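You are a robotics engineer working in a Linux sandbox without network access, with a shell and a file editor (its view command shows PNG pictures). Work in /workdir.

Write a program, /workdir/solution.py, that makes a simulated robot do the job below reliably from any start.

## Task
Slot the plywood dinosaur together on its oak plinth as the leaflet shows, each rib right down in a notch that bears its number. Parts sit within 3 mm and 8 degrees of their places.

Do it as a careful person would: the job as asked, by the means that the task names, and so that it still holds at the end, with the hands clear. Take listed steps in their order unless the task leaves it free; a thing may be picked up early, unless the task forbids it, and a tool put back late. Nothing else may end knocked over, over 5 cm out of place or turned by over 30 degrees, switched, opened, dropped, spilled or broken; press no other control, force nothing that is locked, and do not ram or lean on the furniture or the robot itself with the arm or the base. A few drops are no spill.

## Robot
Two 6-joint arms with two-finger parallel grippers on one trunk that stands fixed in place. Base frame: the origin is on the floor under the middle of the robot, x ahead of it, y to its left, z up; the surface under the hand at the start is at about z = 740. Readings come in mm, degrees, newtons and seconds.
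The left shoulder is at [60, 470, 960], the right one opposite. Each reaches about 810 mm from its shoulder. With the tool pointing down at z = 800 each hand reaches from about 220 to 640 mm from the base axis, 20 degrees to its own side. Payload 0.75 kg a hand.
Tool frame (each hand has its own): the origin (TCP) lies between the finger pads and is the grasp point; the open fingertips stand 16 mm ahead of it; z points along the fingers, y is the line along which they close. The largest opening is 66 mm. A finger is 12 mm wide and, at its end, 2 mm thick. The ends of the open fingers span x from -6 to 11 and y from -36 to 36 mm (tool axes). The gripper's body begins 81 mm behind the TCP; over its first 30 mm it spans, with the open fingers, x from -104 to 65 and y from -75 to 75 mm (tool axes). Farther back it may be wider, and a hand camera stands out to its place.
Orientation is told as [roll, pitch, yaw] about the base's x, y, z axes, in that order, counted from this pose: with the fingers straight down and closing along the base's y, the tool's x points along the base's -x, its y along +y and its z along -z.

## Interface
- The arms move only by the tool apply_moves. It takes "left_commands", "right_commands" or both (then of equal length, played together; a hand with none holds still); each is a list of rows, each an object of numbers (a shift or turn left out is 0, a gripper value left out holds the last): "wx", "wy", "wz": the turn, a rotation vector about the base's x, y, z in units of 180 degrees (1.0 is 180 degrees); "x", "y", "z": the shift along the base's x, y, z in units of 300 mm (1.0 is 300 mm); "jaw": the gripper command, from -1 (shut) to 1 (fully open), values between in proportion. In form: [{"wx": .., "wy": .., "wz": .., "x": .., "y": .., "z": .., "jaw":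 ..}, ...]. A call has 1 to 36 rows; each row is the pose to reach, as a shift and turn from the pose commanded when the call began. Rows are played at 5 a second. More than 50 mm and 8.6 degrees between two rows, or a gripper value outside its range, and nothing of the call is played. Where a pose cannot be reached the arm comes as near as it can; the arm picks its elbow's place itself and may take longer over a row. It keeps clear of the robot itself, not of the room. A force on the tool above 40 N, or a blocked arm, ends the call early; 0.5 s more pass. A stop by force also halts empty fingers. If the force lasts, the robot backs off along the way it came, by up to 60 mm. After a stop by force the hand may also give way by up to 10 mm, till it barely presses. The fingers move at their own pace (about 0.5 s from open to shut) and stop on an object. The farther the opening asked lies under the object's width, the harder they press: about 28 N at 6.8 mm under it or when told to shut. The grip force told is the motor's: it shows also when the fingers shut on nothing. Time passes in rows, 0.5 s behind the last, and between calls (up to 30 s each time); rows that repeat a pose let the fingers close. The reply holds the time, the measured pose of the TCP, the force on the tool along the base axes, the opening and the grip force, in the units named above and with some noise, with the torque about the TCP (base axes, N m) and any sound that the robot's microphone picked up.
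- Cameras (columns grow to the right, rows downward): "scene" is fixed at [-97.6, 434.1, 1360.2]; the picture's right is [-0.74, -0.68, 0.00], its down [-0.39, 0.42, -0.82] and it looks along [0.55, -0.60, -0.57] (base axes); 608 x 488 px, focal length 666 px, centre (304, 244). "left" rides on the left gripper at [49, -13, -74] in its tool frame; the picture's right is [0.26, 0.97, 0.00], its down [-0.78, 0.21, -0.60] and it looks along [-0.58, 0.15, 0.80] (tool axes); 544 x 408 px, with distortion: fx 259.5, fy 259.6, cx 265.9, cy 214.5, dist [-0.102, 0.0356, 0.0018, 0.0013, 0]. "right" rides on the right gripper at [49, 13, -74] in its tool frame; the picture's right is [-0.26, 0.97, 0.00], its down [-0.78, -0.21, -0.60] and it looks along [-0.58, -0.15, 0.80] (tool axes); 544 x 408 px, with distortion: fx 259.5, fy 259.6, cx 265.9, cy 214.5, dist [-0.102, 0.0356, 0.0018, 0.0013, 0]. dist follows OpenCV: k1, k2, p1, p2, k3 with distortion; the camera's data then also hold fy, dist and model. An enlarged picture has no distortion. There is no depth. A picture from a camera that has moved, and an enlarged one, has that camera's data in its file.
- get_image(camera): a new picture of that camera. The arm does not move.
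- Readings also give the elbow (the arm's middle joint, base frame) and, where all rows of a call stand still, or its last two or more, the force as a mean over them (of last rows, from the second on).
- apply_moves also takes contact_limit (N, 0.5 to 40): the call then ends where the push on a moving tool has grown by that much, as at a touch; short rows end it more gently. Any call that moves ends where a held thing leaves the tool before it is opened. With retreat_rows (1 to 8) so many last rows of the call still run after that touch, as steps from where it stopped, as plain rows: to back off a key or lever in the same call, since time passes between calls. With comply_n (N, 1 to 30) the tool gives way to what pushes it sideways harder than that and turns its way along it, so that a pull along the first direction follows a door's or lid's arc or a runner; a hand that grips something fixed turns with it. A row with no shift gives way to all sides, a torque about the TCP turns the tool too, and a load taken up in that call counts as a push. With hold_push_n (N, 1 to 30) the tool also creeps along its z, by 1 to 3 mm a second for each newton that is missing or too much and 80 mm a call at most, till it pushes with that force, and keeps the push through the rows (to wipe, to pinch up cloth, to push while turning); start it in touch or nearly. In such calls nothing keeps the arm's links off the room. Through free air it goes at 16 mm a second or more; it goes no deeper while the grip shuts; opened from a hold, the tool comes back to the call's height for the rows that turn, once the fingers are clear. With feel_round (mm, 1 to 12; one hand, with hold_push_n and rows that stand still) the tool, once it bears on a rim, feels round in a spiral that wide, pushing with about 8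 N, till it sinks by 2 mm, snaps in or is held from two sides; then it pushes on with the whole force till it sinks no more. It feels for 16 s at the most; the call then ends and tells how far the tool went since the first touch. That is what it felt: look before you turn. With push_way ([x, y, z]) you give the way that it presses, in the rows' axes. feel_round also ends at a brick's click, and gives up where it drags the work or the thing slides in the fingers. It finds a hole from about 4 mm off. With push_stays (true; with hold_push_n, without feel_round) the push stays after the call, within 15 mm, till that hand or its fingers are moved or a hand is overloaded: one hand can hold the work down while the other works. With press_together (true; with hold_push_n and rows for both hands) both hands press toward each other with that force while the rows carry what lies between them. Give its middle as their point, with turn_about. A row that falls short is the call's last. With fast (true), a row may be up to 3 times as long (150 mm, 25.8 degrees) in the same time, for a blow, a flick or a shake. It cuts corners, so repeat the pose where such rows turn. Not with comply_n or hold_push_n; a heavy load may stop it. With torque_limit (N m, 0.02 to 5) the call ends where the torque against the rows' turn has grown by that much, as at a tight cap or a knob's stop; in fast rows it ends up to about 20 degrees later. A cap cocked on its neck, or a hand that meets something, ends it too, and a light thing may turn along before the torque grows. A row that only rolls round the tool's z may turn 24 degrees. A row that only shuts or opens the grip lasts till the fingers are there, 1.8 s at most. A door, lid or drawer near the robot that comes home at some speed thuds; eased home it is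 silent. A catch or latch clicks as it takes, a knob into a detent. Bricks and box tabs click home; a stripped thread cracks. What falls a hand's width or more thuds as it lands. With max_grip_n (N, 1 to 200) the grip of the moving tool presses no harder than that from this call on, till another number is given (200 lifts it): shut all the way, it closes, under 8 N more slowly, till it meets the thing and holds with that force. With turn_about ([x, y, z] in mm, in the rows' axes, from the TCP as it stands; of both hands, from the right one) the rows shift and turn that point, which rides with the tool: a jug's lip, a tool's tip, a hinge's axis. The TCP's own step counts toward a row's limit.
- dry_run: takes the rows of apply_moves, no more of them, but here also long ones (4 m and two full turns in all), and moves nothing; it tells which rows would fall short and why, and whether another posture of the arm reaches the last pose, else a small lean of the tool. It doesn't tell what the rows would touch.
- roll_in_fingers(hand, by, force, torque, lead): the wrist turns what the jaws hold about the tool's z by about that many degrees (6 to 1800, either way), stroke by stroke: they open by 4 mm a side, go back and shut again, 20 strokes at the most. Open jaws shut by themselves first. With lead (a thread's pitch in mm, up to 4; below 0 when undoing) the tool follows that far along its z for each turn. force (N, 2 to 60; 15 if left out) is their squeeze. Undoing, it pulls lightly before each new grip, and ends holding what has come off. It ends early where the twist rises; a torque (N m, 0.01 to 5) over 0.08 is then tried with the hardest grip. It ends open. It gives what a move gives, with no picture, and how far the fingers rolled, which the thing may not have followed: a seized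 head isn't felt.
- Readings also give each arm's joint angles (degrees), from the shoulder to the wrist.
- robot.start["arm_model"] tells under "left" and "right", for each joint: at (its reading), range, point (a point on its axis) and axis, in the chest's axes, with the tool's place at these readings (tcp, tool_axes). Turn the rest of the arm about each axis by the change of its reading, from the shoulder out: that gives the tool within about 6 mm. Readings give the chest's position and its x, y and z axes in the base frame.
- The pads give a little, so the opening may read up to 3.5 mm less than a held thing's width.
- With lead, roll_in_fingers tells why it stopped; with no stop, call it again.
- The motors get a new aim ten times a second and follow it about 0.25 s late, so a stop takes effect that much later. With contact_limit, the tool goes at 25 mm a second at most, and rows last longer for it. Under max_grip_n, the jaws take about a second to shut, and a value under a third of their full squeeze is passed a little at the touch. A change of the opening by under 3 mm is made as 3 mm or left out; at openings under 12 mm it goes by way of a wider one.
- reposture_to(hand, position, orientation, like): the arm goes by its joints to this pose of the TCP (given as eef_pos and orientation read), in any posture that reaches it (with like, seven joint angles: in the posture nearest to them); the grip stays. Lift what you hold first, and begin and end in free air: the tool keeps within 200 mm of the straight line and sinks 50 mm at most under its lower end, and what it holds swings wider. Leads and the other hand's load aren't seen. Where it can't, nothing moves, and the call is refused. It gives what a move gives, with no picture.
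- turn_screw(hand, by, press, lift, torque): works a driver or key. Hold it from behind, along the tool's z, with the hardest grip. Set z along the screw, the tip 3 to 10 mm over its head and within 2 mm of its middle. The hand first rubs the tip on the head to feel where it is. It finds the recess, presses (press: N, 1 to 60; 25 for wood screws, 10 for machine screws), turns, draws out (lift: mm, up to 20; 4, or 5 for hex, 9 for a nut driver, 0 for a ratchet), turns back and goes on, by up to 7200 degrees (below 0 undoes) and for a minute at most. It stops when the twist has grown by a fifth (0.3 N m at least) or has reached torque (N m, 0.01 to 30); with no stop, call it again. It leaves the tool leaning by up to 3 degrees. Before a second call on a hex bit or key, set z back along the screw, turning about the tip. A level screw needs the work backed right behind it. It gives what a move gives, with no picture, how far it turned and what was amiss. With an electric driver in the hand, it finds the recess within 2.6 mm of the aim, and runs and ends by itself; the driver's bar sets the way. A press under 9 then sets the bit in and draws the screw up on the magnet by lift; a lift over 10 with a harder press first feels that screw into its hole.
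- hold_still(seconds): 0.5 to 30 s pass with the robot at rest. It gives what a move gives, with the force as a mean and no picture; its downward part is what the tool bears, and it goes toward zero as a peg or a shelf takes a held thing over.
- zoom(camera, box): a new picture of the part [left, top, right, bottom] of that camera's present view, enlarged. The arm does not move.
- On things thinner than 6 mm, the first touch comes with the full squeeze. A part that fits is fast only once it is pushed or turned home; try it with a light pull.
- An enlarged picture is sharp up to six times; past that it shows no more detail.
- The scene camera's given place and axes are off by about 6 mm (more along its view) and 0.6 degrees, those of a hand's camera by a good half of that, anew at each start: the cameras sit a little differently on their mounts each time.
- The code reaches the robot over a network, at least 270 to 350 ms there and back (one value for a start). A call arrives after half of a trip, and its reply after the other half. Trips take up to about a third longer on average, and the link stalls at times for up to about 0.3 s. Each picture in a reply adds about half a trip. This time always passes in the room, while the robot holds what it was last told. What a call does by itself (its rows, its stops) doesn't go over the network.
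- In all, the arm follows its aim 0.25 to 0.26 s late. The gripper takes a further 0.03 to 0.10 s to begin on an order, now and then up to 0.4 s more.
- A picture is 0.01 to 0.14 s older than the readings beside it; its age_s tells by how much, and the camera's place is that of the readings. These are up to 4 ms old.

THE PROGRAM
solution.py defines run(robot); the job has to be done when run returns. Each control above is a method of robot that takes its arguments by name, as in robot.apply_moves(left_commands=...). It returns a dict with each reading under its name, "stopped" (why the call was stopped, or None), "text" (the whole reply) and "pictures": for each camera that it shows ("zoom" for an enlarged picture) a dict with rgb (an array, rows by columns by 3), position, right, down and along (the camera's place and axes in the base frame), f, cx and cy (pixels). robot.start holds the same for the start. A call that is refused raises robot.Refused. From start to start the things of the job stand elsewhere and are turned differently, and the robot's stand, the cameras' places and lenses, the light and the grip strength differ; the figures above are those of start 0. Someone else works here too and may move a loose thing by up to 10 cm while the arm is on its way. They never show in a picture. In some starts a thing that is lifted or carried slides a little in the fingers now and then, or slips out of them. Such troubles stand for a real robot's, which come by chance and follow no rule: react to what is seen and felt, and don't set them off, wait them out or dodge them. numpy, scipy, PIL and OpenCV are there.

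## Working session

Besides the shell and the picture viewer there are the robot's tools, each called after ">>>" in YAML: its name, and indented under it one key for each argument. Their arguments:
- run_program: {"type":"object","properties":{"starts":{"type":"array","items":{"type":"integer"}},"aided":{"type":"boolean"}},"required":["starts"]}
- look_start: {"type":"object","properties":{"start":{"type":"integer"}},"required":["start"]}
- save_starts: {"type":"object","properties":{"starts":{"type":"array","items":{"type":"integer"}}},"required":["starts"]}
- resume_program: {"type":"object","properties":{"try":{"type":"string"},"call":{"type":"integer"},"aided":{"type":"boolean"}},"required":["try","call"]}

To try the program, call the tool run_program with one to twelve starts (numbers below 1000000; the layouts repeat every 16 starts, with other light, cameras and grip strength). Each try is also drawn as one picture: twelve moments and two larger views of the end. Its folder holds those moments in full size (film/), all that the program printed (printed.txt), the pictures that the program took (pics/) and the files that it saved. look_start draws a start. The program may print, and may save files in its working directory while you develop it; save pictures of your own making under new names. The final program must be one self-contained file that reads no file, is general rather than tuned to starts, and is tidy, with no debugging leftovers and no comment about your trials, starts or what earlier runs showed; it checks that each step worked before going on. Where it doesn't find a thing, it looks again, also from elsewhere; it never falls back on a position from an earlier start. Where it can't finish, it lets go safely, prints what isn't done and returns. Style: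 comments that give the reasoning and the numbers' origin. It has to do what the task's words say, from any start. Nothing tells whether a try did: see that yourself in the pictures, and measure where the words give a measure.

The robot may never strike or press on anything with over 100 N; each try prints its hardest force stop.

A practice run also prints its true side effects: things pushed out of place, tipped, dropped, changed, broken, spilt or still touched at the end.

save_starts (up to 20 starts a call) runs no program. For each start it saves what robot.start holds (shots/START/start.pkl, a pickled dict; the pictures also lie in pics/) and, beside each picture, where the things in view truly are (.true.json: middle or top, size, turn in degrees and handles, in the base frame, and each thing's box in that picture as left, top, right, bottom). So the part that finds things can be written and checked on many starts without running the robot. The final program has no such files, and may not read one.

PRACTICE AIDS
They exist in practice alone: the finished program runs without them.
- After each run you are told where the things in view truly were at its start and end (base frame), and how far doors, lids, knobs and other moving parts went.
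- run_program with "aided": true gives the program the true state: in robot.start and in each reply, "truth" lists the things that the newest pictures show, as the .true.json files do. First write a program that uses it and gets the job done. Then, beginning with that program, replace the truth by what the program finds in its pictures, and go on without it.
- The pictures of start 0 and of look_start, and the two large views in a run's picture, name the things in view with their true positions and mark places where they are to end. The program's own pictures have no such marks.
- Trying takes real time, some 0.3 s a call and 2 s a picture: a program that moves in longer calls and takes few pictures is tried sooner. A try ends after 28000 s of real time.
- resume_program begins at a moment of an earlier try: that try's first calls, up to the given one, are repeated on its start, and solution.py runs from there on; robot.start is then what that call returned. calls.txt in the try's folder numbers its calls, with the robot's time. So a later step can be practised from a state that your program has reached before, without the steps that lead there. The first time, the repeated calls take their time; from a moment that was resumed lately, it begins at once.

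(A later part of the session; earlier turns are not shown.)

```bash
cd /workdir; cat src/50_bench.py
```

```text
# ---------------------------------------------------------------- finding the things and calibrating the arms

TABLE = 740.0        # about; the survey measures it
CLOSE = 950.0        # the hand's height for close views: 70 mm over the tallest part in a rack
SEEN = .55           # share of its edges that a thing must show to count as found


class Bench:
    """The two arms and what stands on the table. The arms' readings are off by up to some degrees,
    but in a way that fixed errors of joints, base and tool explain to 0.3 mm. The survey finds those
    errors from views of the things that are screwed down, and with them where everything is."""

    def __init__(self, robot):
        self.robot = robot
        self.left, self.right = self.arms = Arm(robot, "left"), Arm(robot, "right")
        self.left.partner, self.right.partner = self.right, self.left
        self.table = TABLE
        self.things, self.fixtures, self.shots, self.sightings = [], [], [], []

    def view(self, arm, points=None):
        """A picture from a hand's camera, enlarged round the points if any are given."""
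        box = [0, 0, *arm.lens["rgb"].shape[1::-1]] if points is None else arm.box_around(points)
        picture = self.robot.zoom(camera=arm.side, box=[float(edge) for edge in box])["pictures"]["zoom"]
        arm.note(camera_pose(picture) @ inverse(arm.told_mount))
        return View(picture, arm.camera, self.left.bodies + self.right.bodies)

    def on(self, root):
        return [body for body in self.things if body.rides_on(root)]

    def loaded(self, arm, pose):
        """The gripper, and what it holds, as they would be at a pose."""
        hand = Body(None, arm.eased(pose))
        return gripper_bodies(hand, arm.gap) + ([Body(arm.held.solid, arm.held.local, hand)] if arm.held else [])

    def raised(self, arm, poses, swept=()):
        """The poses, raised where needed till gripper and load pass 15 mm over all that is near them
        or near the swept poses."""
        loads = [corners_of(self.loaded(arm, pose)) for pose in [*poses, *swept]]
        hang = max(load[0, 2] - load[:, 2].min() for load in loads) + TIP
        plan = np.vstack([load[load[:, 2] < load[:, 2].min() + 100, :2] for load in loads])
        tops = [self.table]
        for body in self.things:
            corners = corners_of([body])
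            near = ((plan > corners[:, :2].min(0) - 40) & (plan < corners[:, :2].max(0) + 40)).all(1)
            if body is not arm.held and near.any():
                tops.append(corners[:, 2].max())
        return [shift(z=max(max(tops) + 15 + hang - pose[2, 3], 0)) @ pose for pose in poses]

    def crowded(self, arm, pose, others, room):
        """Whether, at a pose, the hand comes nearer than room to the other hand, or a link within
        25 mm of the other arm. Others are the bodies of that arm, the two links last."""
        hand, links = self.loaded(arm, pose), arm.limb_at(pose, arm.gap)[-2:]
        return (clearance(others[:-2], hand) < room
                or min(clearance(others[-2:], hand), clearance(others, links)) < 25)

    def route(self, arm, goal, detour):
        """Up, across and down; the way across is shifted to the arm's own side by the detour."""
        start, angles = arm.pose, arm.angles_for(goal)
        if angles is None:
            raise Trouble(f"the {arm.side} arm cannot reach {goal[:3, 3].round()}")
        # Halfway, the hand is turned as it is halfway in the joints, so it never winds past their limits.
        half = arm.true_pose((arm.angles + angles) / 2)
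        half[:3, 3] = (start[:3, 3] + goal[:3, 3]) / 2
        across = [shift(y=detour * arm.way) @ pose for pose in (start, half, goal)]
        corners = [start, *across, goal] if detour else across
        return self.raised(arm, corners, passing(corners)) + [goal]

    def travel(self, arm, goal, gap=None, room=40):
        """Goes to a pose. If the other arm crowds the way, that goes aside first or, if it is busy, is skirted."""
        other = arm.partner
        bodies = [other.held] * bool(other.held) + other.limb_at(other.pose, other.gap)

        def free(way):
            return room is None or not any(self.crowded(arm, pose, bodies, room) for pose in passing([arm.pose, *way]))

        way = self.route(arm, goal, 0)
        if other.held:
            ways = (self.route(arm, goal, detour) for detour in (0, 80, 160))
            way = next((way for way in ways if free(way)), way)
        elif not free(way):
            self.stand_by(other, room=None)
        arm.move(*way, gap=gap)

    def stand_by(self, arm, room=40):
        """Takes a hand to its own side, clear of the model and of the other hand."""
        self.travel(arm, shift(330, 300 * arm.way, 1000) @ pointing(-60 * arm.way, 30), room=room)

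    def look_at(self, arm, point, height, yaw, lean):
        """Takes the camera to face a point. Where the arm is too short, the hand leans more
        and turns so that the wrist comes nearer to the shoulder."""
        way = np.subtract(point[:2], arm.pivots[0, :2])
        bearing = np.degrees(np.arctan2(way[1], way[0]))
        for share in np.linspace(0, 1, 9):
            pose = arm.looking_at(np.array(point), height, yaw + share * (bearing - yaw), lean + share * (45 - lean))
            if arm.reaches(pose):
                self.travel(arm, pose)
                return True
        return False

    def find_mount(self, arm):
        """Fits the camera's place on the gripper to the outline of the open fingertips."""
        view, tips = self.view(arm), arm.bodies[:2]
        fit([view], [], tips, {arm.camera: leeway(3, .3)}, search=True)
        if support([view], [], tips)[0] < SEEN:
            arm.rebuild()
            return False
        arm.mount = arm.camera.local
        return True

    def find(self, arm, bodies, materials, headings, looks, slack, ways=(np.eye(4),), screens=()):
        """Looks from one place after another till it finds the bodies, which ride on the first of them.
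        Each likely place is tried in all the ways; screens stand in for what may hide the bodies."""
        root, start = bodies[0], bodies[0].local
        others = [body for body in self.things if body not in bodies]
        scene = [*others, *bodies, *screens]
        for look in looks:
            if not self.look_at(arm, *look):
                continue
            view, tried = self.view(arm), []
            for pose, way in itertools.product(likely_places(view, bodies, materials, headings, look[0]), ways):
                root.local = pose @ way
                fit([view], scene, bodies, {root: slack}, search=True)
                share, count = support([view], scene, bodies)
                tried.append((share * count / (count + 40), root.local))
            merit, pose = max(tried, key=lambda entry: entry[0], default=(0, None))
            root.local = pose if merit > .45 else start
            if merit > .45:
                self.things = others + bodies
                return view
        raise Trouble(f"the {root.name} is not to be found")

    def sight(self, arm, view, angles, root, slack=None):
        """Notes where a fixture lies as seen from the camera. With a slack, it is searched for."""
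        before, bodies = root.local, self.on(root)
        spread = leeway(10, 3, inverse(root.pose) @ view.camera.parent.pose) if slack is None else slack
        gained = fit([view], self.things, bodies, {root: spread}, search=slack is not None)
        share, count = support([view], self.things, bodies)
        if share * count / (count + 40) > .4:
            seen = inverse(view.camera.pose) @ root.pose
            # The readings' own scatter, 0.2 mm and 0.05 degrees at the camera, comes on top of the fit's.
            scatter = leeway(.2, .05, inverse(seen))
            doubt = spread @ np.linalg.inv(gained + 1e-3 * np.eye(6)) @ spread.T + scatter @ scatter.T
            self.sightings.append((arm, angles, root, inverse(seen), np.linalg.inv(np.linalg.cholesky(doubt))))
        root.local = before

    def adjust(self):
        """Solves for the arms' errors, the table's height and the fixtures' places from all sightings."""
        # Told: the hand is off by some mm and 2 to 6 degrees. The wrist's joints account for most of it.
        likely = np.r_[np.radians([1, 1, 1, 4, 3, 3]), [4] * 3, np.radians([.5] * 3), [4] * 3, np.radians([1] * 3)]

        def misfit(values):
            for arm, errors in zip(self.arms, values[:36].reshape(2, 18)):
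                arm.errors = errors * likely
            for (root, height), (x, y, angle) in zip(self.fixtures, values[37:].reshape(-1, 3)):
                root.local = shift(x, y, TABLE + values[36] + height) @ turn(z=angle)
            return np.concatenate([values[:36], values[36:37] / 3] + [
                weight @ untwist(back @ inverse(arm.true_pose(angles) @ arm.mount) @ root.pose)
                for arm, angles, root, back, weight in self.sightings])

        start = [arm.errors / likely for arm in self.arms] + [[0]]
        start += [[*root.pose[:2, 3], heading(root.pose)] for root, _ in self.fixtures]
        values = least_squares(misfit, np.concatenate(start), loss="soft_l1", f_scale=3, ftol=1e-4).x
        misfit(values)
        self.table = TABLE + values[36]
        for arm in self.arms:
            arm.rebuild()
        for arm, view, angles in self.shots:
            view.camera.parent.local = arm.true_pose(angles)

    def shoot(self, arm, root, view=None):
        """Adds a view of a fixture from where the arm stands to the calibration."""
        view = view or self.view(arm)
        self.shots.append((arm, view, arm.angles))
        self.sight(arm, view, arm.angles, root, leeway(7, 2.5, inverse(root.pose) @ arm.pose))

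    def survey_fixture(self, arm, bodies, looks, height, **options):
        view = self.find(arm, bodies, (STAINED, FACE, CUT), range(-90, 90, 5), looks, leeway(12, 4), **options)
        self.fixtures.append((bodies[0], height))
        self.shoot(arm, bodies[0], view)
        self.adjust()
        return bodies[0]

    def circle(self, arm, root, stations):
        """Views of a fixture with the wrist turned and bent in different ways."""
        for yaw, lean in stations:
            if self.look_at(arm, root.pose[:3, 3], CLOSE, yaw, lean):
                self.shoot(arm, root)
        self.adjust()

    def survey(self):
        left, right = self.left, self.right
        self.racks = {}
        for arm in self.arms:
            arm.grip(66)
            arm.find_play()
            spots = [(450, 100), (380, 250), (520, -20)] if arm is left else [(450, -540), (380, -380), (520, -650)]
            looks = [((x, y, TABLE), 1060, yaw, 0) for yaw in (-90, -50) for x, y in spots]
            if not any(self.look_at(arm, *look) and self.find_mount(arm) for look in looks):
                raise Trouble(f"the {arm.side} camera does not show its fingertips")
            rack = Body(RACK, shift(z=TABLE + 18), name=f"{arm.side} rack")
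            screens = [Body(SHAPES["rib 4"], slot, rack) for slot in SLOTS]
            self.racks[arm] = self.survey_fixture(arm, [rack], looks, 18, screens=screens)
        self.circle(left, self.racks[left], [(-20, 5), (-110, 15), (-90, 45), (-70, 0)])
        self.stand_by(left)
        self.circle(right, self.racks[right], [(-90, 30), (10, -15), (60, 20), (90, -10)])

        stand = Body(STAND, shift(z=TABLE + 6), name="backbone's stand")
        self.backbone = Body(BACKBONE, np.eye(4), stand, "backbone")
        uprights = [Body(UPRIGHT, shift(x) @ turn(z=90), stand) for x in (-LEG_PITCH, LEG_PITCH)]
        middle = (self.racks[left].pose[:3, 3] + self.racks[right].pose[:3, 3]) / 2
        looks = [(middle + (x, y, 0), 1060, 0, 5) for x in (80, -50) for y in (0, -120, 120)]
        self.stand = self.survey_fixture(right, [stand, self.backbone, *uprights], looks, 6, ways=(np.eye(4), FLIP))
        self.circle(right, stand, [(-25, 10), (25, 35), (70, 15)])
        self.circle(right, self.racks[left], [(90, 35)])
        self.stand_by(right)
        self.circle(left, stand, [(-65, 40)])

        self.parts = self.name_parts()
        # With the parts known and the views in place, every view tells more, and of every fixture.
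        self.sightings = []
        for (arm, view, angles), (root, _) in itertools.product(self.shots, self.fixtures):
            if support([view], self.things, self.on(root))[1] > 150:
                self.sight(arm, view, angles, root)
        self.adjust()

    def name_parts(self):
        """Tells the parts in the racks by their outlines; the kit has two of each."""
        kinds = [*SHAPES] * 2
        parts = [Body(None, slot, rack) for rack in self.racks.values() for slot in SLOTS]
        views = {rack: [view for who, view, _ in self.shots if who is arm][:5] for arm, rack in self.racks.items()}
        # The first round knows nothing of what hides what; the second takes that from the first.
        for _ in range(2):
            shares = np.zeros((len(parts), len(SHAPES)))
            for row, part in zip(shares, parts):
                others = [part.parent] + [other for other in parts
                                          if other.solid and other.parent is part.parent and other is not part]
                for column, shape in enumerate(SHAPES.values()):
                    trial = Body(shape, part.local, part.parent)
                    row[column] = support(views[part.parent], others + [trial], [trial])[0]
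            for part, column in zip(parts, linear_sum_assignment(-np.tile(shares, 2))[1]):
                part.name, part.solid = kinds[column], SHAPES[kinds[column]]
        self.things += parts
        return parts
```

```bash
cd /workdir; sed -n 1,420p src/60_job.py
```

```text
# ---------------------------------------------------------------- grips and seats

AJAR = 13.0          # the opening round a part: 3.5 mm a side, and slim enough between ribs 22 mm apart
STANDOFF = 45.0      # the fingers come in, and draw back, by this much along their own length
HANDOVER = 5.0       # the cost of a handover; a degree of skew in a grip costs 1


def grips_at(x, z, leans):
    """Poses of the tool in a part's frame, from both sides, with the fingers' ends at x, z."""
    return [side @ shift(x, 0, z) @ pointing(0, lean) @ inverse(PAD) for lean in leans for side in (np.eye(4), FLIP)]


def seating_grips(name):
    """Grips from above that keep the fingers off the joint, best first. More lean gives more reach."""
    if name == "backbone":
        return grips_at(0, 50, (0, 20, 40))
    if name == "leg frame":
        return grips_at(0, 77, (0, 15, 30, 45))
    if name == "spike":
        return grips_at(-15.5, 38, (20, 35, 5, 50))
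    return grips_at(0, SHAPES[name].box[1, 1] - 17, (20, 35, 5, 45))


def passing_grips(name):
    """Grips from the side that leave the top free for the other hand."""
    if name == "backbone":
        return grips_at(-55, 45, (60,))
    if name == "leg frame":
        return grips_at(-23, 77, (60, 70))
    if name == "spike":
        return grips_at(-15, 36, (60, 70))
    size = int(name[-1])
    return grips_at(-5.8 - 2.75 * size, 16 + 5 * size, (50, 60, 70))


def between(holding, coming):
    """How far a gripper that comes in to one grip stays from the gripper that has the other."""
    holder = gripper_at(holding, 20)
    return min(clearance(gripper_at(coming @ shift(z=-back), 20), holder) for back in (0, STANDOFF / 2, STANDOFF))


@functools.cache
def grip_table(name):
    """All grips on a kind of part, and the cost of a handover from each to each."""
    grips = seating_grips(name) + passing_grips(name)
    return grips, np.where([[between(one, other) > 9 for other in grips] for one in grips], HANDOVER, np.inf)


class Seat(Body):
    """Where a part belongs. The mouths are the points of the part that enter first. They can touch
    nothing while the part is higher than clear, and are lined up to within so many mm."""

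    def __init__(self, name, local, parent, mouths, clear, within):
        super().__init__(None, local, parent, name)
        self.mouths, self.clear, self.within = np.array(mouths, float), clear, within
        self.part, self.tries = None, 0


def seats_on(plinth, backbone):
    """The leaflet's steps 2 to 6. The ribs go in from the ends toward the middle, so that
    the fingers never have a taller rib beside them."""
    seats = [Seat("leg frame", shift(x, 0, -SUNK) @ turn(z=90), plinth, [(-29, 0, 0), (29, 0, 0)], SUNK + 3, .5)
             for x in (-LEG_PITCH, LEG_PITCH)]
    # The floors of the legs' notches are 88 mm over their feet, the roofs of the backbone's at 34 mm.
    seats.append(Seat("backbone", shift(z=88 - 34 - SUNK), plinth, [(-LEG_PITCH, 0, 24), (LEG_PITCH, 0, 24)], 26, .8))
    for notch in (*range(7), *range(13, 6, -1), 14, 15):
        size = min(notch + 1, 14 - notch)
        name, roof = (f"rib {size}", 18 + 6 * size) if notch < 14 else ("spike", 22)
        seats.append(Seat(name, shift(NOTCHES[notch], 0, FLOORS[notch] - roof) @ turn(z=90), backbone,
                          [(0, 0, roof - 10)], 26 if notch < 14 else 35, .8))
    return seats


# ---------------------------------------------------------------- the job

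class Moved(Trouble):
    """The plinth is not where it was."""


class Job(Bench):
    """Picks the parts, passes them from hand to hand where needed, and slots them in."""

    def prepare(self):
        self.survey()
        self.tried = collections.Counter()
        self.plinth = Body(PLINTH, shift(z=self.table + 22) @ turn(z=heading(self.stand.pose)), name="plinth")
        self.seats = seats_on(self.plinth, self.backbone)
        self.find_plinth()

    def find_plinth(self):
        """Finds the plinth with all that stands on it. Its x axis runs toward the tail."""
        plinth, arm = self.plinth, self.right
        bodies = [plinth] + [body for body in self.on(plinth) if body is not plinth]
        # The backbone is too long to be swung round in front of the leaflet.
        yaw = heading(arm.pose @ inverse(DOWN)) if arm.held is self.backbone else 0
        looks = [(self.stand.pose[:3, 3] + (x, y, 0), 1060, yaw, 0) for x in (-130, -220) for y in (0, -120, 120)]
        headings = heading(plinth.pose) + np.arange(-90, 90, 5)
        self.find(arm, bodies, (OAK,), headings, looks, leeway((12, 12, 1), (.3, .3, 4)))
        plinth.local = shift(*plinth.pose[:2, 3], self.table + 22) @ turn(z=heading(plinth.pose))

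    # Choosing arms and grips.

    def room_for(self, arm, poses, part, gap=AJAR, others=None):
        """How far gripper and forearm would stay from the table and from other things than the part."""
        others = [body for body in (self.things if others is None else others) if body is not part]
        limbs = [arm.limb_at(pose, gap) for pose in poses]
        return min(min(clearance(lumps, others), corners_of(lumps)[:, 2].min() - self.table) for lumps in limbs)

    def way_round(self, arm, part, grip, seat):
        """Which way round the arm can seat a part held in this grip, or None. It has to reach the seat
        with the camera on the robot's side, and the fingers have to fit in beside what is there."""
        for flip in [np.eye(4)] if part is self.backbone else [np.eye(4), FLIP]:
            pose = seat.pose @ flip @ grip
            if ((part is self.backbone or pose[0, 0] < 0) and arm.works_at(pose)
                    and arm.reaches(shift(z=seat.clear + 12) @ pose)
                    and self.room_for(arm, [pose, shift(z=15) @ pose], part) > 0):
                return flip
        return None

    def costs(self, part, seat):
        """For each arm and grip, the cost of getting the part from there into the seat. A grip costs 2
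        for each rank; the left arm 1 more, since the plinth lies on the right arm's side. One that
        would not do if it came out 2 degrees off is the last resort."""
        grips, handovers = grip_table(part.name)
        direct = {arm: np.full(len(grips), np.inf) for arm in self.arms}
        for arm, (rank, grip) in itertools.product(self.arms, enumerate(seating_grips(part.name))):
            if self.way_round(arm, part, grip, seat) is not None:
                tight = any(self.way_round(arm, part, grip @ turn(y=tilt), seat) is None for tilt in (-2, 2))
                direct[arm][rank] = rank // 2 * 2 + (arm is self.left) + 3 * HANDOVER * tight
        costs = direct
        for _ in range(3):
            costs = {arm: np.minimum(direct[arm], (handovers + costs[arm.partner]).min(1)) for arm in self.arms}
        return costs

    def pick_cost(self, arm, part, grip):
        """The skew that the arm needs to reach a part, and more for a tight or low approach. The fingers
        pinch with their very ends, so they take up to 10 degrees of skew."""
        pose = part.pose @ grip
        poses = [pose @ shift(z=-STANDOFF)] + [shift(z=height) @ pose for height in (0, 12, 25, 40)]
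        if not all(arm.works_at(pose, ease=10) for pose in poses[:2]):
            return np.inf
        room = self.room_for(arm, poses, part)
        if room < .5 or self.room_for(arm, poses, part, others=self.on(self.plinth)) < 10:
            return np.inf
        return sum(apart(arm.eased(pose), pose)[1] for pose in poses[:2]) + max(3 - room, 0) + pose[2, 2]

    def can_seat(self, arm, seat):
        part, grip = arm.held, inverse(arm.held.local)
        return (any(np.all(np.less(apart(grip @ PAD, good @ PAD), (7, 12))) for good in seating_grips(part.name))
                and self.way_round(arm, part, grip, seat) is not None)

    # Taking parts.

    def take(self, arm, part, grip, slack):
        """From the standoff: looks at the part, goes in along the fingers and grips it."""
        view = self.view(arm, corners_of([part]))
        fit([view], self.things, [part], {part: slack}, search=True)
        if support([view], self.things, [part])[0] < SEEN - .1:
            raise Trouble(f"the {part.name} is not where it was")
        goal, way = arm.eased(part.pose @ grip), (part.pose @ grip)[:3, 2]
        arm.settle(shift(*-27 * way) @ goal, 15 * way, (0, 0, TIP), 1.5)
        arm.step(place(goal, (0, 0, TIP)) - place(arm.pose, (0, 0, TIP)))
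        miss = untwist(inverse(goal) @ arm.pose)
        print(" take miss", miss[:3].round(1), np.degrees(miss[3:]).round(1))  #DEV
        if np.linalg.norm(miss[:3]) > 6:
            raise Trouble(f"the fingers do not get round the {part.name}")
        arm.grip(0, force=4)   # gently, since the part cannot give way yet
        if not PLY - 2 < arm.gap < PLY + 2:
            raise Trouble(f"the fingers closed to {arm.gap} mm on the {part.name}")

    def hold(self, arm, part):
        """Books the part as held. The pads set it square and in the middle between them."""
        part.hang_on(arm.hand)
        pad = inverse(part.local) @ PAD
        axis = np.cross(pad[:3, 1], (0, np.sign(pad[1, 1]), 0))
        square = shift(pad[0, 3], 0, pad[2, 3]) @ twist([0, 0, 0, *axis]) @ shift(*-pad[:3, 3]) @ pad
        part.local, arm.held = PAD @ inverse(square), part

    def choose(self, part, seat):
        """The arm and grip that start the cheapest way of a part to its seat. Each failed try adds 3."""
        costs, grips = self.costs(part, seat), grip_table(part.name)[0]
        options = [(cost + self.pick_cost(arm, part, grips[rank]) + 3 * self.tried[part, arm, rank], arm, rank)
                   for arm in self.arms for rank, cost in enumerate(costs[arm]) if cost < np.inf]
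        cost, arm, rank = min(options, key=lambda option: option[0], default=(np.inf, None, None))
        if cost == np.inf:
            raise Trouble(f"there is no way to take the {part.name} to its seat")
        self.tried[part, arm, rank] += 1
        return arm, grips[rank]

    def pick(self, part, seat):
        arm, grip = self.choose(part, seat)
        print(" pick", arm.side, [g is grip for g in grip_table(part.name)[0]].index(True), part.pose[:3, 3].round())  #DEV
        self.travel(arm, part.pose @ grip @ shift(z=-STANDOFF), AJAR)
        self.take(arm, part, grip, leeway((2.5, 1.2, .8), (1.5, .5, .5)))
        # A hard grip that is askew would wedge the part in its slot; it has to wait till the part is out.
        askew = apart(arm.pose, part.pose @ grip)[1] > 3
        if not askew:
            arm.grip(0)
        along, start, stood = part.pose[:3, 0], arm.pose, (part.parent, part.local)
        self.hold(arm, part)
        for height in (17, 23, 29, 35):
            arm.move(shift(z=height) @ start, pace=7, touching=True)
            if arm.pose[2, 3] - start[2, 3] > SUNK + (10 if askew else 1):
                break
        else:
            arm.held, (part.parent, part.local) = None, stood
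            arm.grip(AJAR)
            raise Trouble(f"the {part.name} sticks where it stands")
        arm.grip(0)
        # The model's head or tail may hang over the rack; then the part leaves sideways.
        rises = {aside: [Body(part.solid, shift(*along * aside + (0, 0, z)) @ part.pose) for z in range(0, 100, 10)]
                 for aside in (0, 25, -25)}
        aside = max(rises, key=lambda aside: min(clearance(rises[aside], self.on(self.plinth)), 10))
        if aside:
            arm.move(shift(*along * aside) @ arm.pose, pace=10, touching=True)

    def meeting(self, giver, grips):
        """The giver's pose and the taker's grip for a handover beside the left rack, with 5 mm between
        the grippers. The least turn of the giver's hand comes first."""
        part, taker = giver.held, giver.partner
        middle = shift(*-part.solid.corners.mean(0))
        x, y = self.racks[self.left].pose[:2, 3] + (-70, -120)
        stances = [turn(z=yaw) @ turn(y=pitch) @ middle for yaw in range(0, 360, 30) for pitch in (0, -25, 25)]
        stances.sort(key=lambda stance: apart(stance @ inverse(part.local), giver.pose)[1])
        for grip in grips:
            if between(inverse(part.local), grip) < 5:
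                continue
            for height, stance in itertools.product((950, 1000, 1050), stances):
                mine, other = (shift(x, y, height) @ stance @ hand for hand in (inverse(part.local), grip))
                if (all(arm.reaches(pose @ shift(z=-back)) for arm, pose in ((giver, mine), (taker, other))
                        for back in (0, 100))
                        and min(self.room_for(giver, [mine], part), self.room_for(taker, [other], part)) > 25
                        and self.room_over(Body(part.solid, mine @ part.local), part) > 20
                        and not any(self.crowded(giver, mine, taker.limb_at(other @ shift(z=-back), 20), -np.inf)
                                    for back in (0, 100))):
                    return mine, grip
        raise Trouble(f"there is no way to pass the {part.name} on")

    def room_over(self, body, part):
        return clearance([body], [other for other in self.things if other is not part])

    def next_grips(self, giver, seat):
        """The grips in which the other hand could take the part on, cheapest first."""
        costs, grips = self.costs(giver.held, seat)[giver.partner], grip_table(giver.held.name)[0]
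        return [grips[rank] for rank in np.argsort(costs, kind="stable") if costs[rank] < np.inf]

    def hand_over(self, giver, seat):
        part, taker = giver.held, giver.partner
        pose, grip = self.meeting(giver, self.next_grips(giver, seat))
        print(" hand over", [g is grip for g in grip_table(part.name)[0]].index(True))  #DEV
        self.travel(giver, pose)
        standoff = part.pose @ grip @ shift(z=-STANDOFF)
        self.travel(taker, standoff @ shift(z=-50), 20, room=10)
        taker.move(standoff, pace=25)
        self.take(taker, part, grip, leeway((2, 1.5, 2), (1, 3, 1), inverse(part.local) @ PAD @ part.local))
        taker.grip(0)
        giver.held = None
        self.hold(taker, part)
        giver.grip(20)
        giver.move(giver.pose @ shift(z=-30), giver.pose @ shift(z=-100), pace=20, touching=True)

    # Measuring.

    def facing(self, holder, pose):
        """Where the other hand's camera faces the part that the holder would have at a pose,
        as near and as squarely as it can; or None."""
        arm, part = holder.partner, Body(holder.held.solid, pose @ holder.held.local)
        middle = corners_of([part]).mean(0)
        normal = part.pose[:3, 1] * np.sign(part.pose[:3, 1] @ (middle - arm.pivots[0]))
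        yaw = np.degrees(np.arctan2(normal[1], normal[0]))
        stations = itertools.product((60, 75, 90, 110, 130), (0, 20, -20, 40, -40, 60, -60))
        for height, aslant in sorted(stations, key=lambda station: station[0] + abs(station[1])):
            station = arm.looking_at(middle, middle[2] + height, yaw + aslant, 60)
            if (arm.reaches(station) and self.room_for(arm, [station], holder.held, 66) > 30
                    and not self.crowded(holder, pose, arm.limb_at(station, 66), 45)):
                return station
        return None

    def showing(self, arm):
        """A pose for the holder, as near to its own as the other hand can face, and that hand's pose."""
        way = np.subtract((400, 0), arm.pose[:2, 3])
        for yaw, share in itertools.product((0, 45, -45, 90, -90), np.linspace(0, 1, 7)):
            shown = stepped(arm.pose, np.r_[way * share, 0, 0, 0, np.radians(yaw)])
            shown, = self.raised(arm, [shown])
            station = self.facing(arm, shown) if arm.reaches(shown, ease=3) else None
            if station is not None:
                return shown, station
        raise Trouble(f"the {arm.partner.side} camera cannot face the {arm.held.name}")

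    def inspect(self, arm):
        """Measures how the part lies in the fingers: edge-on in the hand's own view, face-on in the other's."""
        part, other = arm.held, arm.partner
        shown, station = self.showing(arm)
        if apart(shown, arm.pose)[0] > 1:
            self.travel(arm, shown)
        self.travel(other, station, 66, room=10)
        points = np.vstack([corners_of([part]), place(arm.pose, [(0, 0, -5)])])
        own, view = self.view(arm, points), self.view(other, points)
        pad = inverse(part.local) @ PAD
        # The part can slide and turn between the pads. If it is not near where it was, the search widens.
        before, seen_from = part.local, other.hand.local
        for mm, degrees, needed in ((3, 3, .8), (8, 8, .8), (12, 20, .7), (3, 3, SEEN)):
            fit([view], self.things, [part], {part: leeway((mm, .5, mm), (.3, degrees, .3), pad)}, search=True)
            fit([view, own], self.things, [part, *arm.bodies[:2]],
                {part: leeway((2, .3, 2), (.7, 2, .7), pad), other.hand: leeway(1, .15)})
            if support([view], self.things, [part])[0] > needed:
                return
            part.local, other.hand.local = before, seen_from
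        raise Trouble(f"the {part.name} does not lie in the fingers as it should")

    def check_model(self, view):
        """Fits the plinth, and the slack of the joints on it, to a view."""
        free = {self.plinth: leeway((2, 2, 1), (.2, .2, .6))}
        for seat in self.seats[:3]:
            if seat.part:
                free[seat.part] = leeway((.6, .3, .2), (.6, .2, .3))
        bodies = self.on(self.plinth)
        fit([view], self.things, bodies, free)
        print("  weakest %.2f" % weakest_support(view, self.things, bodies, self.plinth))  #DEV
        if weakest_support(view, self.things, bodies, self.plinth) < SEEN - .05:
            raise Moved("the plinth is not where it was")

    # Slotting parts in.

    def lower(self, arm, seat, target):
        """Lines the part up over a target and lowers it in short steps. Returns how high it stuck."""
        part, grip = arm.held, inverse(arm.held.local)

        def height():
            return (place(part.pose, seat.mouths) - place(target, seat.mouths))[:, 2].mean()

        arm.move(shift(z=seat.clear + 14) @ target @ grip, pace=10)
        mouth = place(part.local, seat.mouths.mean(0))
        arm.settle(shift(z=seat.clear) @ target @ grip, (0, 0, -12), mouth, seat.within)
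        # The arm is soft, about 1.5 N a mm: it falls behind where the part meets something.
        # The last 2.5 mm get less of a push, since the backbone's ends would tip under it.
        aimed = height()
        while .7 < height() < aimed + (5 if height() > 2.5 else 2):
            down = np.clip(height(), 1.5, 4)
            aimed -= down
            arm.step((0, 0, -down))
            print(" ", (place(inverse(target) @ part.pose, seat.mouths) - seat.mouths).mean(0).round(1), end="")  #DEV
        print(" debt %.1f" % (height() - aimed), np.degrees(untwist(inverse(target) @ part.pose)[3:]).round(1))  #DEV
        return height()

    def overview(self, arm, seat, flip):
        """The pose from which the hand's camera looks down on a seat, with its load clear of the model."""
        part, spot = arm.held, place(seat.pose, seat.mouths.mean(0))
        yaw = heading(seat.pose @ flip @ inverse(part.local) @ inverse(DOWN))
        height = corners_of(self.on(self.plinth))[:, 2].max() + part.solid.box[1, 1] + 25
        return arm.looking_at(spot, max(height, 930), yaw, 0)

    def insert(self, arm, seat):
        part = arm.held
        flip = self.way_round(arm, part, inverse(part.local), seat)
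        self.travel(arm, self.overview(arm, seat, flip))
        self.check_model(self.view(arm))
        self.inspect(arm)
        if not self.can_seat(arm, seat):
            raise Trouble(f"the {part.name} has slid too far in the fingers")
        self.travel(arm, shift(z=seat.clear + 25) @ seat.pose @ flip @ inverse(part.local))
        around = place(seat.pose, [(x, y, seat.mouths[0, 2]) for x, y in oblong(50, 50)])
        own = self.view(arm, np.vstack([corners_of([part]), around]))
        fit([own], self.things, [part], {part: leeway((.5, .3, .5), .4, inverse(part.local) @ PAD)})
        self.check_model(own)
        # A joint takes a part that is up to 0.9 mm off; the search beside it widens from try to try.
        seat.tries += 1
        for aside in np.multiply((0, 1, -1), min(.35 + .35 * seat.tries, 1.4)):
            stuck = self.lower(arm, seat, seat.pose @ flip @ shift(y=aside))
            if stuck < 3:
                break
            arm.move(shift(z=seat.clear + 8 - stuck) @ arm.pose, pace=6, touching=True)
        else:
            raise Trouble(f"the {part.name} sticks {stuck:.0f} mm over its seat")
        arm.held, seat.part = None, part
        part.parent, part.local = seat.parent, seat.local @ flip
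        arm.grip(AJAR)
        arm.move(arm.pose @ shift(z=-STANDOFF), pace=12, touching=True)
        view = self.view(arm, np.vstack([corners_of([part]), around]))
        self.check_model(view)
        fit([view], self.things, [part], {part: leeway(1, 1.5, shift(*seat.mouths.mean(0)))})

    def holder(self):
        return next((arm for arm in self.arms if arm.held), None)

    def part_for(self, seat):
        """The nearest part of the seat's kind that has no seat yet."""
        seated = [other.part for other in self.seats]
        parts = [part for part in [*self.parts, self.backbone] if part.name == seat.name and part not in seated]
        return min(parts, key=lambda part: apart(part.pose, seat.pose)[0])

    def fill(self, seat):
        """Gets a part into the seat, going on from wherever the last attempt ended."""
        if not self.holder():
            self.pick(self.part_for(seat), seat)
        for _ in range(4):
            if self.can_seat(self.holder(), seat):
                return self.insert(self.holder(), seat)
            self.hand_over(self.holder(), seat)
        raise Trouble(f"no grip on the {seat.name} suits its seat")

    def recover(self, trouble):
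        """Gets the hands into free air after a step has failed, and looks for what is amiss."""
        for arm in self.arms:
            if not arm.held and self.room_for(arm, [arm.pose], None, arm.gap) < 20:
                arm.grip(max(arm.gap, AJAR))
                arm.move(arm.pose @ shift(z=-STANDOFF), pace=12, touching=True)
        if isinstance(trouble, Moved):
            self.find_plinth()
        elif self.holder():
            self.inspect(self.holder())
        else:
            for arm in self.arms:
                self.stand_by(arm)

    def complete(self, seat):
        trouble = None
        for _ in range(8):
            try:
                if trouble:
```

```bash
cd /workdir; sed -n '421,$p' src/60_job.py; cat dev/spy.py dev/full.py
```

```text
                    self.recover(trouble)
                return seat.part or self.fill(seat)
            except Dropped:  #DEV
                raise  #DEV
            except Trouble as new:
                trouble = new
                print(f"{seat.name}: {trouble}")
                print("   !! trouble at", SPY.n)  #DEV
        raise trouble



# ================= DEV ONLY =================
import pickle as _pk, time as _tm, os as _os, sys as _sys, traceback as _tb
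np.set_printoptions(precision=2,suppress=True,linewidth=200)
class Spy:
    def __init__(s,robot,n=0):
        s.r=robot; s.start=robot.start; s.Refused=robot.Refused; s.n=n; s.t=robot.start.get('t',0); s.last=robot.start; s.z=0; s.log=[]
    def __getattr__(s,k):
        if k.startswith('__'): raise AttributeError(k)
        f=getattr(s.r,k)
        def g(**kw):
            r=f(**kw); s.n+=1; s.t=r.get('t',s.t)
            if 't' in r and 'left_force' in r: s.last=r
            if k=='zoom': s.z+=1
            s.log.append((s.n,k,{a:b for a,b in r.items() if a not in ('pictures','text') and (a!='truth' or k=='zoom')}))
            if r.get('stopped'): print('   !! stopped:',r['stopped'])
            for key in r:
                if 'leant' in key or 'out of reach' in key: print('   !!',s.n,key,r[key])
            if 'sound' in r['text'] or 'heard' in r['text']: print('   !! ',[l for l in r['text'].split('\n') if 'sound' in l or 'heard' in l])
            return r
        return g
    def __getstate__(s): return dict(n=s.n)
    def __setstate__(s,d): s.__dict__.update(d)
SPY=None; DRAW=False; REC=False; _k=[0]
_vi=View.__init__
def _init(s,*a): _vi(s,*a); s.index=SPY.z-1 if SPY else None; s.tag=TAG
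View.__init__=_init; TAG=_os.urandom(4).hex()
def overlay(view,scene,bodies,k=2):
    im=cv2.resize(np.uint8(view.rgb),None,fx=k,fy=k,interpolation=cv2.INTER_CUBIC)
    for e in visible_edges([view],scene,bodies,.06):
        ok=e.matches(1)[1][:,0]>.15
        for u,c,o in zip((e.pixels+.5)*k-.5,e.clear,ok):
            cv2.circle(im,(int(u[0]*16),int(u[1]*16)),9*k,((0,255,0) if o else (255,0,0)) if c else (0,160,255),-1,cv2.LINE_AA,4)
    return im
def snap(name,view,scene,bodies,k=1):
    cv2.imwrite('o%03d_%s.jpg'%(SPY.n if SPY else 0,name.replace(' ','')),overlay(view,scene,bodies,k)[...,::-1],[cv2.IMWRITE_JPEG_QUALITY,92])
_fit=fit
def fit(views,scene,bodies,free,search=False):
    who=_sys._getframe(1).f_code.co_name
    if REC and who!='sight': save((views,scene,bodies,free,search),'fits/%03d_%s.pkl'%(_k[0]+1,who),False)
    t=_tm.time(); b0={b:b.local for b in free}; g=_fit(views,scene,bodies,free,search); _k[0]+=1
    s='  fit%d@%d %s%s'%(_k[0],SPY.n if SPY else 0,who,' S' if search else '')
    for b in list(free)[:1 if who=='check_model' else 2]:
        d=untwist(inverse(b0[b])@b.local); s+=' | %s d=%s %s'%(b.name,d[:3].round(1),np.degrees(d[3:]).round(1))
    s+=' sup '+' '.join('%.2f/%d'%support([v],scene,bodies) for v in views)
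    if who!='sight': print(s)
    if DRAW:
        for i,v in enumerate(views): snap('f%d_%d_%s'%(_k[0],i,list(free)[0].name),v,scene,bodies)
    return g
def _named():
    d={k:v for k,v in globals().items() if isinstance(v,(Board,Lump)) or (isinstance(v,type) and v.__module__==Board.__module__)}
    d.update({'S'+k:v for k,v in SHAPES.items()}); d.update({'F%d'%i:v for i,v in enumerate(FINGER)}); d.update({'G%d'%i:v for i,v in enumerate(GRIPPER)}); d['SPY']=SPY
    return d
def save(obj,name,rgb=True):
    _os.makedirs(_os.path.dirname(name) or '.',exist_ok=True)
    ids={id(v):k for k,v in _named().items() if v is not None}
    class P(_pk.Pickler):
        def persistent_id(s,o): return ids.get(id(o))
        def reducer_override(s,o):
            if isinstance(o,View):
                st=dict(vars(o)); st['rgb']=np.uint8(st['rgb']) if rgb else None; return (object.__new__,(View,),st)
            if type(o).__module__==Board.__module__ and not isinstance(o,(type,BaseException)): return (object.__new__,(type(o),),vars(o))
            return NotImplemented
    with open(name,'wb') as f: P(f).dump((SPY.n if SPY else 0,obj))
def load(name):
    d=_named()
    class U(_pk.Unpickler):
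        def persistent_load(s,k): return d.get(k)
    n,obj=U(open(name,'rb')).load()
    if SPY: SPY.n=n
    import gc
    for o in (obj[0] if '/fits/' in name else gc.get_objects()):
        if isinstance(o,View):
            if o.rgb is None:
                import glob
                o.rgb=cv2.imread(sorted(glob.glob(_os.path.dirname(_os.path.dirname(name))+'/pics/*zoom.png'),key=lambda f:int(f.split('/')[-1].split('_')[0]))[o.index])[...,::-1]
            o.rgb=np.float32(o.rgb)
    return obj
def show_pose(M): return '%s %s'%(M[:3,3].round(1),np.degrees(untwist(M)[3:]).round(1))
def run(robot):
    global SPY,REC
    SPY=robot=Spy(robot); t=_tm.time(); REC=True
    out=_sys.stdout; _sys.stdout=open('log.txt','w',buffering=1); k=-1
    b=Job(robot)
    try:
        b.prepare()
        print('survey',robot.n,'calls',robot.t,'s; real',_tm.time()-t,''.join(p.name[-1] for p in b.parts),show_pose(b.plinth.pose))
        b.shots=[]; b.sightings=[]; save(b,'s0.pkl'); print('saved 0 at',robot.n)
        for k,seat in enumerate(b.seats):
            print('=== seat',k,seat.name); b.complete(seat); save(b,'s%d.pkl'%(k+1)); print('saved',k+1,'at',robot.n,'t',robot.t)
        msg='done'
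    except Exception as e:
        _tb.print_exc(file=_sys.stdout); msg='TROUBLE seat %d: %r'%(k,e); save(b,'fail.pkl')
        robot.hold_still(seconds=2)
        for c,box in (('left',[0,0,544,408]),('right',[0,0,544,408]),('scene',[0,0,608,488])): robot.zoom(camera=c,box=box)
    _pk.dump(robot.log,open('replies.pkl','wb'))
    print(msg,'at',robot.n); _sys.stdout=out; print(msg[:150],'at',robot.n,'real %.0f'%(_tm.time()-t))
```

```bash
cd /workdir; sed -n 18,48p src/40_arm.py; cat dev/ed.py; cat dev/t13.py; ls dev runs; cat dev/off.py; cat dev/plan4.py
```

```text
    """The fingers have lost their part."""


def pointing(yaw=0.0, lean=0.0):
    """The tool turned about the vertical, with its wrist leaning to the camera's side."""
    return turn(z=yaw) @ turn(y=-lean) @ DOWN


def leaned(pose, way, allowed):
    """The tool's pose, leaned about the fingertips till it points within an angle of a direction."""
    tip, axis = place(pose, (0, 0, TIP)), np.cross(pose[:3, 2], way)
    sine = np.linalg.norm(axis) + 1e-9
    excess = np.arctan2(sine, pose[:3, 2] @ way) - allowed
    return pose if excess < 0 else shift(*tip) @ twist([0, 0, 0, *axis * excess / sine]) @ shift(*-tip) @ pose


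def drawn_in(pose, centre, radius):
    """The tool's pose, leaned till the wrist is within a sphere."""
    way = place(pose, (0, 0, TIP)) - centre
    far = np.linalg.norm(way)
    return leaned(pose, way, np.arccos(np.clip((far ** 2 + HAND ** 2 - radius ** 2) / (2 * far * HAND), -1, 1)))


def direction(bearing, pitch):
    return np.array([np.sin(pitch) * np.cos(bearing), np.sin(pitch) * np.sin(bearing), np.cos(pitch)])


def wrist_of(pose):
    return place(pose, (0, 0, TIP - HAND))


def sub(f,a,b,n=1):
    s=open(f).read(); assert s.count(a)==n,(f,a[:60],s.count(a)); open(f,'w').write(s.replace(a,b))
def cut(f,a,z,b):
    "replaces from the start of a up to the start of z"
    s=open(f).read(); assert s.count(a)==1,(f,a,s.count(a)); i=s.index(a); j=s.index(z,i+1) if z else len(s); open(f,'w').write(s[:i]+b+s[j:])
H='src/00_head.py';S='src/10_solids.py';K='src/20_kit.py';V='src/30_vision.py';A='src/40_arm.py';B='src/50_bench.py';J='src/60_job.py'
FROM='/workdir/runs/033_start9/s0.pkl'
def run(robot):
    global SPY,DRAW
    SPY=robot=Spy(robot); t=_tm.time()
    b=load(FROM); L,R=b.left,b.right
    for a in (L,R): a.read(robot.start)
    seat=b.seats[0]; part=b.part_for(seat); arm,grip=b.choose(part,seat)
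    def tell(s): print(s,show_pose(inverse(p0)@arm.pose),'world',(arm.pose-p0)[:3,3].round(1),'gap',arm.gap,'F',robot.last['left_force'],'g',robot.last['left_gripper_force'])
    b.travel(arm, part.pose @ grip @ shift(z=-STANDOFF), AJAR)
    p0=arm.pose
    print('skew',show_pose(inverse(part.pose@grip)@arm.eased(part.pose@grip)))
    r=robot.apply_moves(left_commands=[{}],max_grip_n=5); arm.read(r)
    b.take(arm, part, grip, leeway((2.5, 1.2, .8), (1.5, .5, .5)))
    p0=arm.pose; tell('gripped'); arm.grip(0); tell('gripped')
    b.view(arm); robot.zoom(camera='scene',box=[150,100,350,260])
    for k in range(1,7):
        arm.move(shift(z=4*k)@p0,pace=7,touching=True); tell('up %d'%k)
    b.view(arm); robot.zoom(camera='scene',box=[150,100,350,260])
    r=robot.apply_moves(left_commands=[{}]*4,max_grip_n=200); arm.read(r); tell('full')
    b.view(arm)
dev:
an1.py
an10.py
an11.py
an12.py
an13.py
an14.py
an15.py
an16.py
an17.py
an18.py
an19.py
an2.py
an20.py
an3.py
an4.py
an5.py
an6.py
an7.py
an8.py
an9.py
base0.py
base1.py
bb.pkl
cal.pkl
ed.py
full.py
layouts.pkl
off.py
plan0.py
plan1.py
plan2.py
plan3.py
plan4.py
plan5.py
plan6.py
rl.py
scan.py
shapes0.py
spy.py
t1.py
t10.py
t11.py
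t12.py
t13.py
t14.py
t2.py
t3.py
t4.py
t5.py
t6.py
t7.py
t8.py
t9.py
vis1.py

runs:
002_start1
003_start0
004_start0
005_start8
006_start0
006_start1
006_start2
006_start8
007_start14
007_start9
008_start9
009_start0
010_start0
011_start0
012_start0
013_start0
014_start0
015_start0
016_start0
017_start0
018_start0
019_start0
020_start0
021_start0
022_start0
023_start0
024_start0
025_start0
026_start0
027_start0
028_start0
029_start0
030_start0
031_start1
031_start2
031_start3
031_start4
032_start4
033_start10
033_start11
033_start12
033_start13
033_start14
033_start2
033_start4
033_start5
033_start6
033_start7
033_start8
033_start9
034_start9
035_start100
035_start101
035_start102
035_start103
035_start104
035_start105
035_start106
035_start107
035_start108
035_start109
035_start110
035_start111
036_start105
037_start0
# offline loader
import glob
exec(''.join(open(f).read() for f in sorted(glob.glob('/workdir/src/*.py'))))
exec(open('/workdir/dev/spy.py').read())
def rect(view,pose,x0,x1,z0,z1,k=8,y=0):
    X,Z=np.meshgrid(np.arange(x0,x1,1/k)+.5/k,np.arange(z1,z0,-1/k)-.5/k)
    P=place(inverse(view.camera.pose)@pose,np.dstack([X,np.full_like(X,y),Z]))
    return np.uint8(np.clip(cv2.remap(view.rgb,np.float32(view.pixels(P)),None,cv2.INTER_CUBIC),0,255))
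def grid(im,x0,x1,z0,z1,k,step=10):
    im=im.copy(); o=im.copy()
    for x in range(int(np.ceil(x0/step))*step,int(x1),step):
        cv2.line(o,(int((x-x0)*k),0),(int((x-x0)*k),im.shape[0]),(0,255,255),1); cv2.putText(im,str(x),(int((x-x0)*k)+1,12),0,.4,(255,255,0),1)
    for z in range(int(np.ceil(z0/step))*step,int(z1),step):
        cv2.line(o,(0,int((z1-z)*k)),(im.shape[1],int((z1-z)*k)),(0,255,255),1); cv2.putText(im,str(z),(1,int((z1-z)*k)-2),0,.4,(255,255,0),1)
    return cv2.addWeighted(im,.75,o,.25,0)
def poly(im,pts,x0,z1,k,c=(255,0,0)):
    p=np.int32(np.c_[(np.array(pts)[:,0]-x0)*k-.5,(z1-np.array(pts)[:,1])*k-.5]*16); cv2.polylines(im,[p],True,c,1,cv2.LINE_AA,4); return im
def plot(x,y,w=270,h=260,lines=True,title=''):
    x=np.array(x,float);y=np.array(y,float); im=np.full((h,w,3),255,np.uint8)
    P=np.int32(np.c_[(x-x.min())/(np.ptp(x)+1e-9)*(w-20)+10,h-20-(y-y.min())/(np.ptp(y)+1e-9)*(h-45)])
    if lines: cv2.polylines(im,[P],False,(200,120,0),1,cv2.LINE_AA)
    for p in P: cv2.circle(im,tuple(map(int,p)),2,(0,0,200),-1)
    cv2.putText(im,'%s y %.2f..%.2f'%(title,y.min(),y.max()),(2,12),0,.42,(0,0,0)); cv2.putText(im,'x %.2f..%.2f'%(x.min(),x.max()),(2,h-4),0,.42,(0,0,0)); cv2.rectangle(im,(0,0),(w-1,h-1),(0,0,0))
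    return im
exec(open('/workdir/dev/plan0.py').read())
WARN=[]
def put(arm,pose):
    a=arm.angles_for(pose)
    if a is None: raise Trouble('unreach %s %s'%(arm.side,show_pose(pose)))
    arm.angles=a; arm.rebuild()
def sim(b):
    # kinematic stand-in for the robot
    for arm in b.arms:
        def move(*goals,pace=40,gap=None,touching=False,arm=arm):
            path=arm.plan(goals,pace); j=np.degrees(np.abs(np.diff([arm.angles]+path,axis=0)).max()); w=np.degrees(min(a[4] for a in path)); WARN.extend(['!%s%.0f/%.0f'%(arm.side[0],j,w)] if j>25 or w<10 else []); arm.angles=path[-1]; arm.gap=arm.gap if gap is None else gap; arm.rebuild()
        arm.move=move
    out=[]; b.tried=collections.Counter(); sb=b.stand_by
    def stand_by(a,room=40): WARN.append("^"+a.side[0]); sb(a,room)
    b.stand_by=stand_by
    for k,seat in enumerate(b.seats):
        try:
            part=b.part_for(seat); arm,grip=b.choose(part,seat); G=grip_table(part.name)[0]
            idx=lambda g:[i for i,x in enumerate(G) if x is g][0]
            s=('' if part.parent is not b.racks[b.left] else '*')+arm.side[0]+str(idx(grip))+('~%.0f'%apart(arm.eased(part.pose@grip),part.pose@grip)[1]).replace('~0','')
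            b.travel(arm,part.pose@grip@shift(z=-STANDOFF),AJAR); arm.move(part.pose@grip,gap=6); b.hold(arm,part); arm.move(shift(z=17)@arm.pose)
            for _ in range(4):
                if b.can_seat(arm,seat): break
                pose,grip=b.meeting(arm,b.next_grips(arm,seat)); b.travel(arm,pose); t=arm.partner
                b.travel(t,part.pose@grip@shift(z=-95),20,room=10); t.move(part.pose@grip,gap=6); arm.held=None; b.hold(t,part); arm.move(arm.pose@shift(z=-100),gap=20)
                arm=t; s+='>'+arm.side[0]+str(idx(grip))
            flip=b.way_round(arm,part,inverse(part.local),seat); b.travel(arm,b.overview(arm,seat,flip))
            shown,st=b.showing(arm); d=apart(shown,arm.pose)
            if d[0]>1: b.travel(arm,shown); s+='(%.0f)'%d[0] if d[0]>30 else ''
            b.travel(arm.partner,st,66,room=10)
            b.travel(arm,shift(z=seat.clear+25)@seat.pose@flip@inverse(part.local)); arm.move(seat.pose@flip@inverse(part.local))
            arm.held,seat.part=None,part; part.parent,part.local=seat.parent,seat.local@flip
            arm.move(arm.pose@shift(z=-45),gap=13)
        except Trouble as e:
            s='FAIL%d(%s)'%(k,e)
            for a in b.arms: a.held=None; put(a,shift(330, 300 * a.way, 1000) @ pointing(-60 * a.way, 30))
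            seat.part=part; part.parent,part.local=seat.parent,seat.local
        out.append(s+''.join(WARN)); WARN.clear()
    return ' '.join(out)
if __name__=='__main__':
  for s in map(int,sys.argv[1:]):
    t=time.time(); b=world(s); print(s,sim(b),'%.0fs'%(time.time()-t),flush=True)
```

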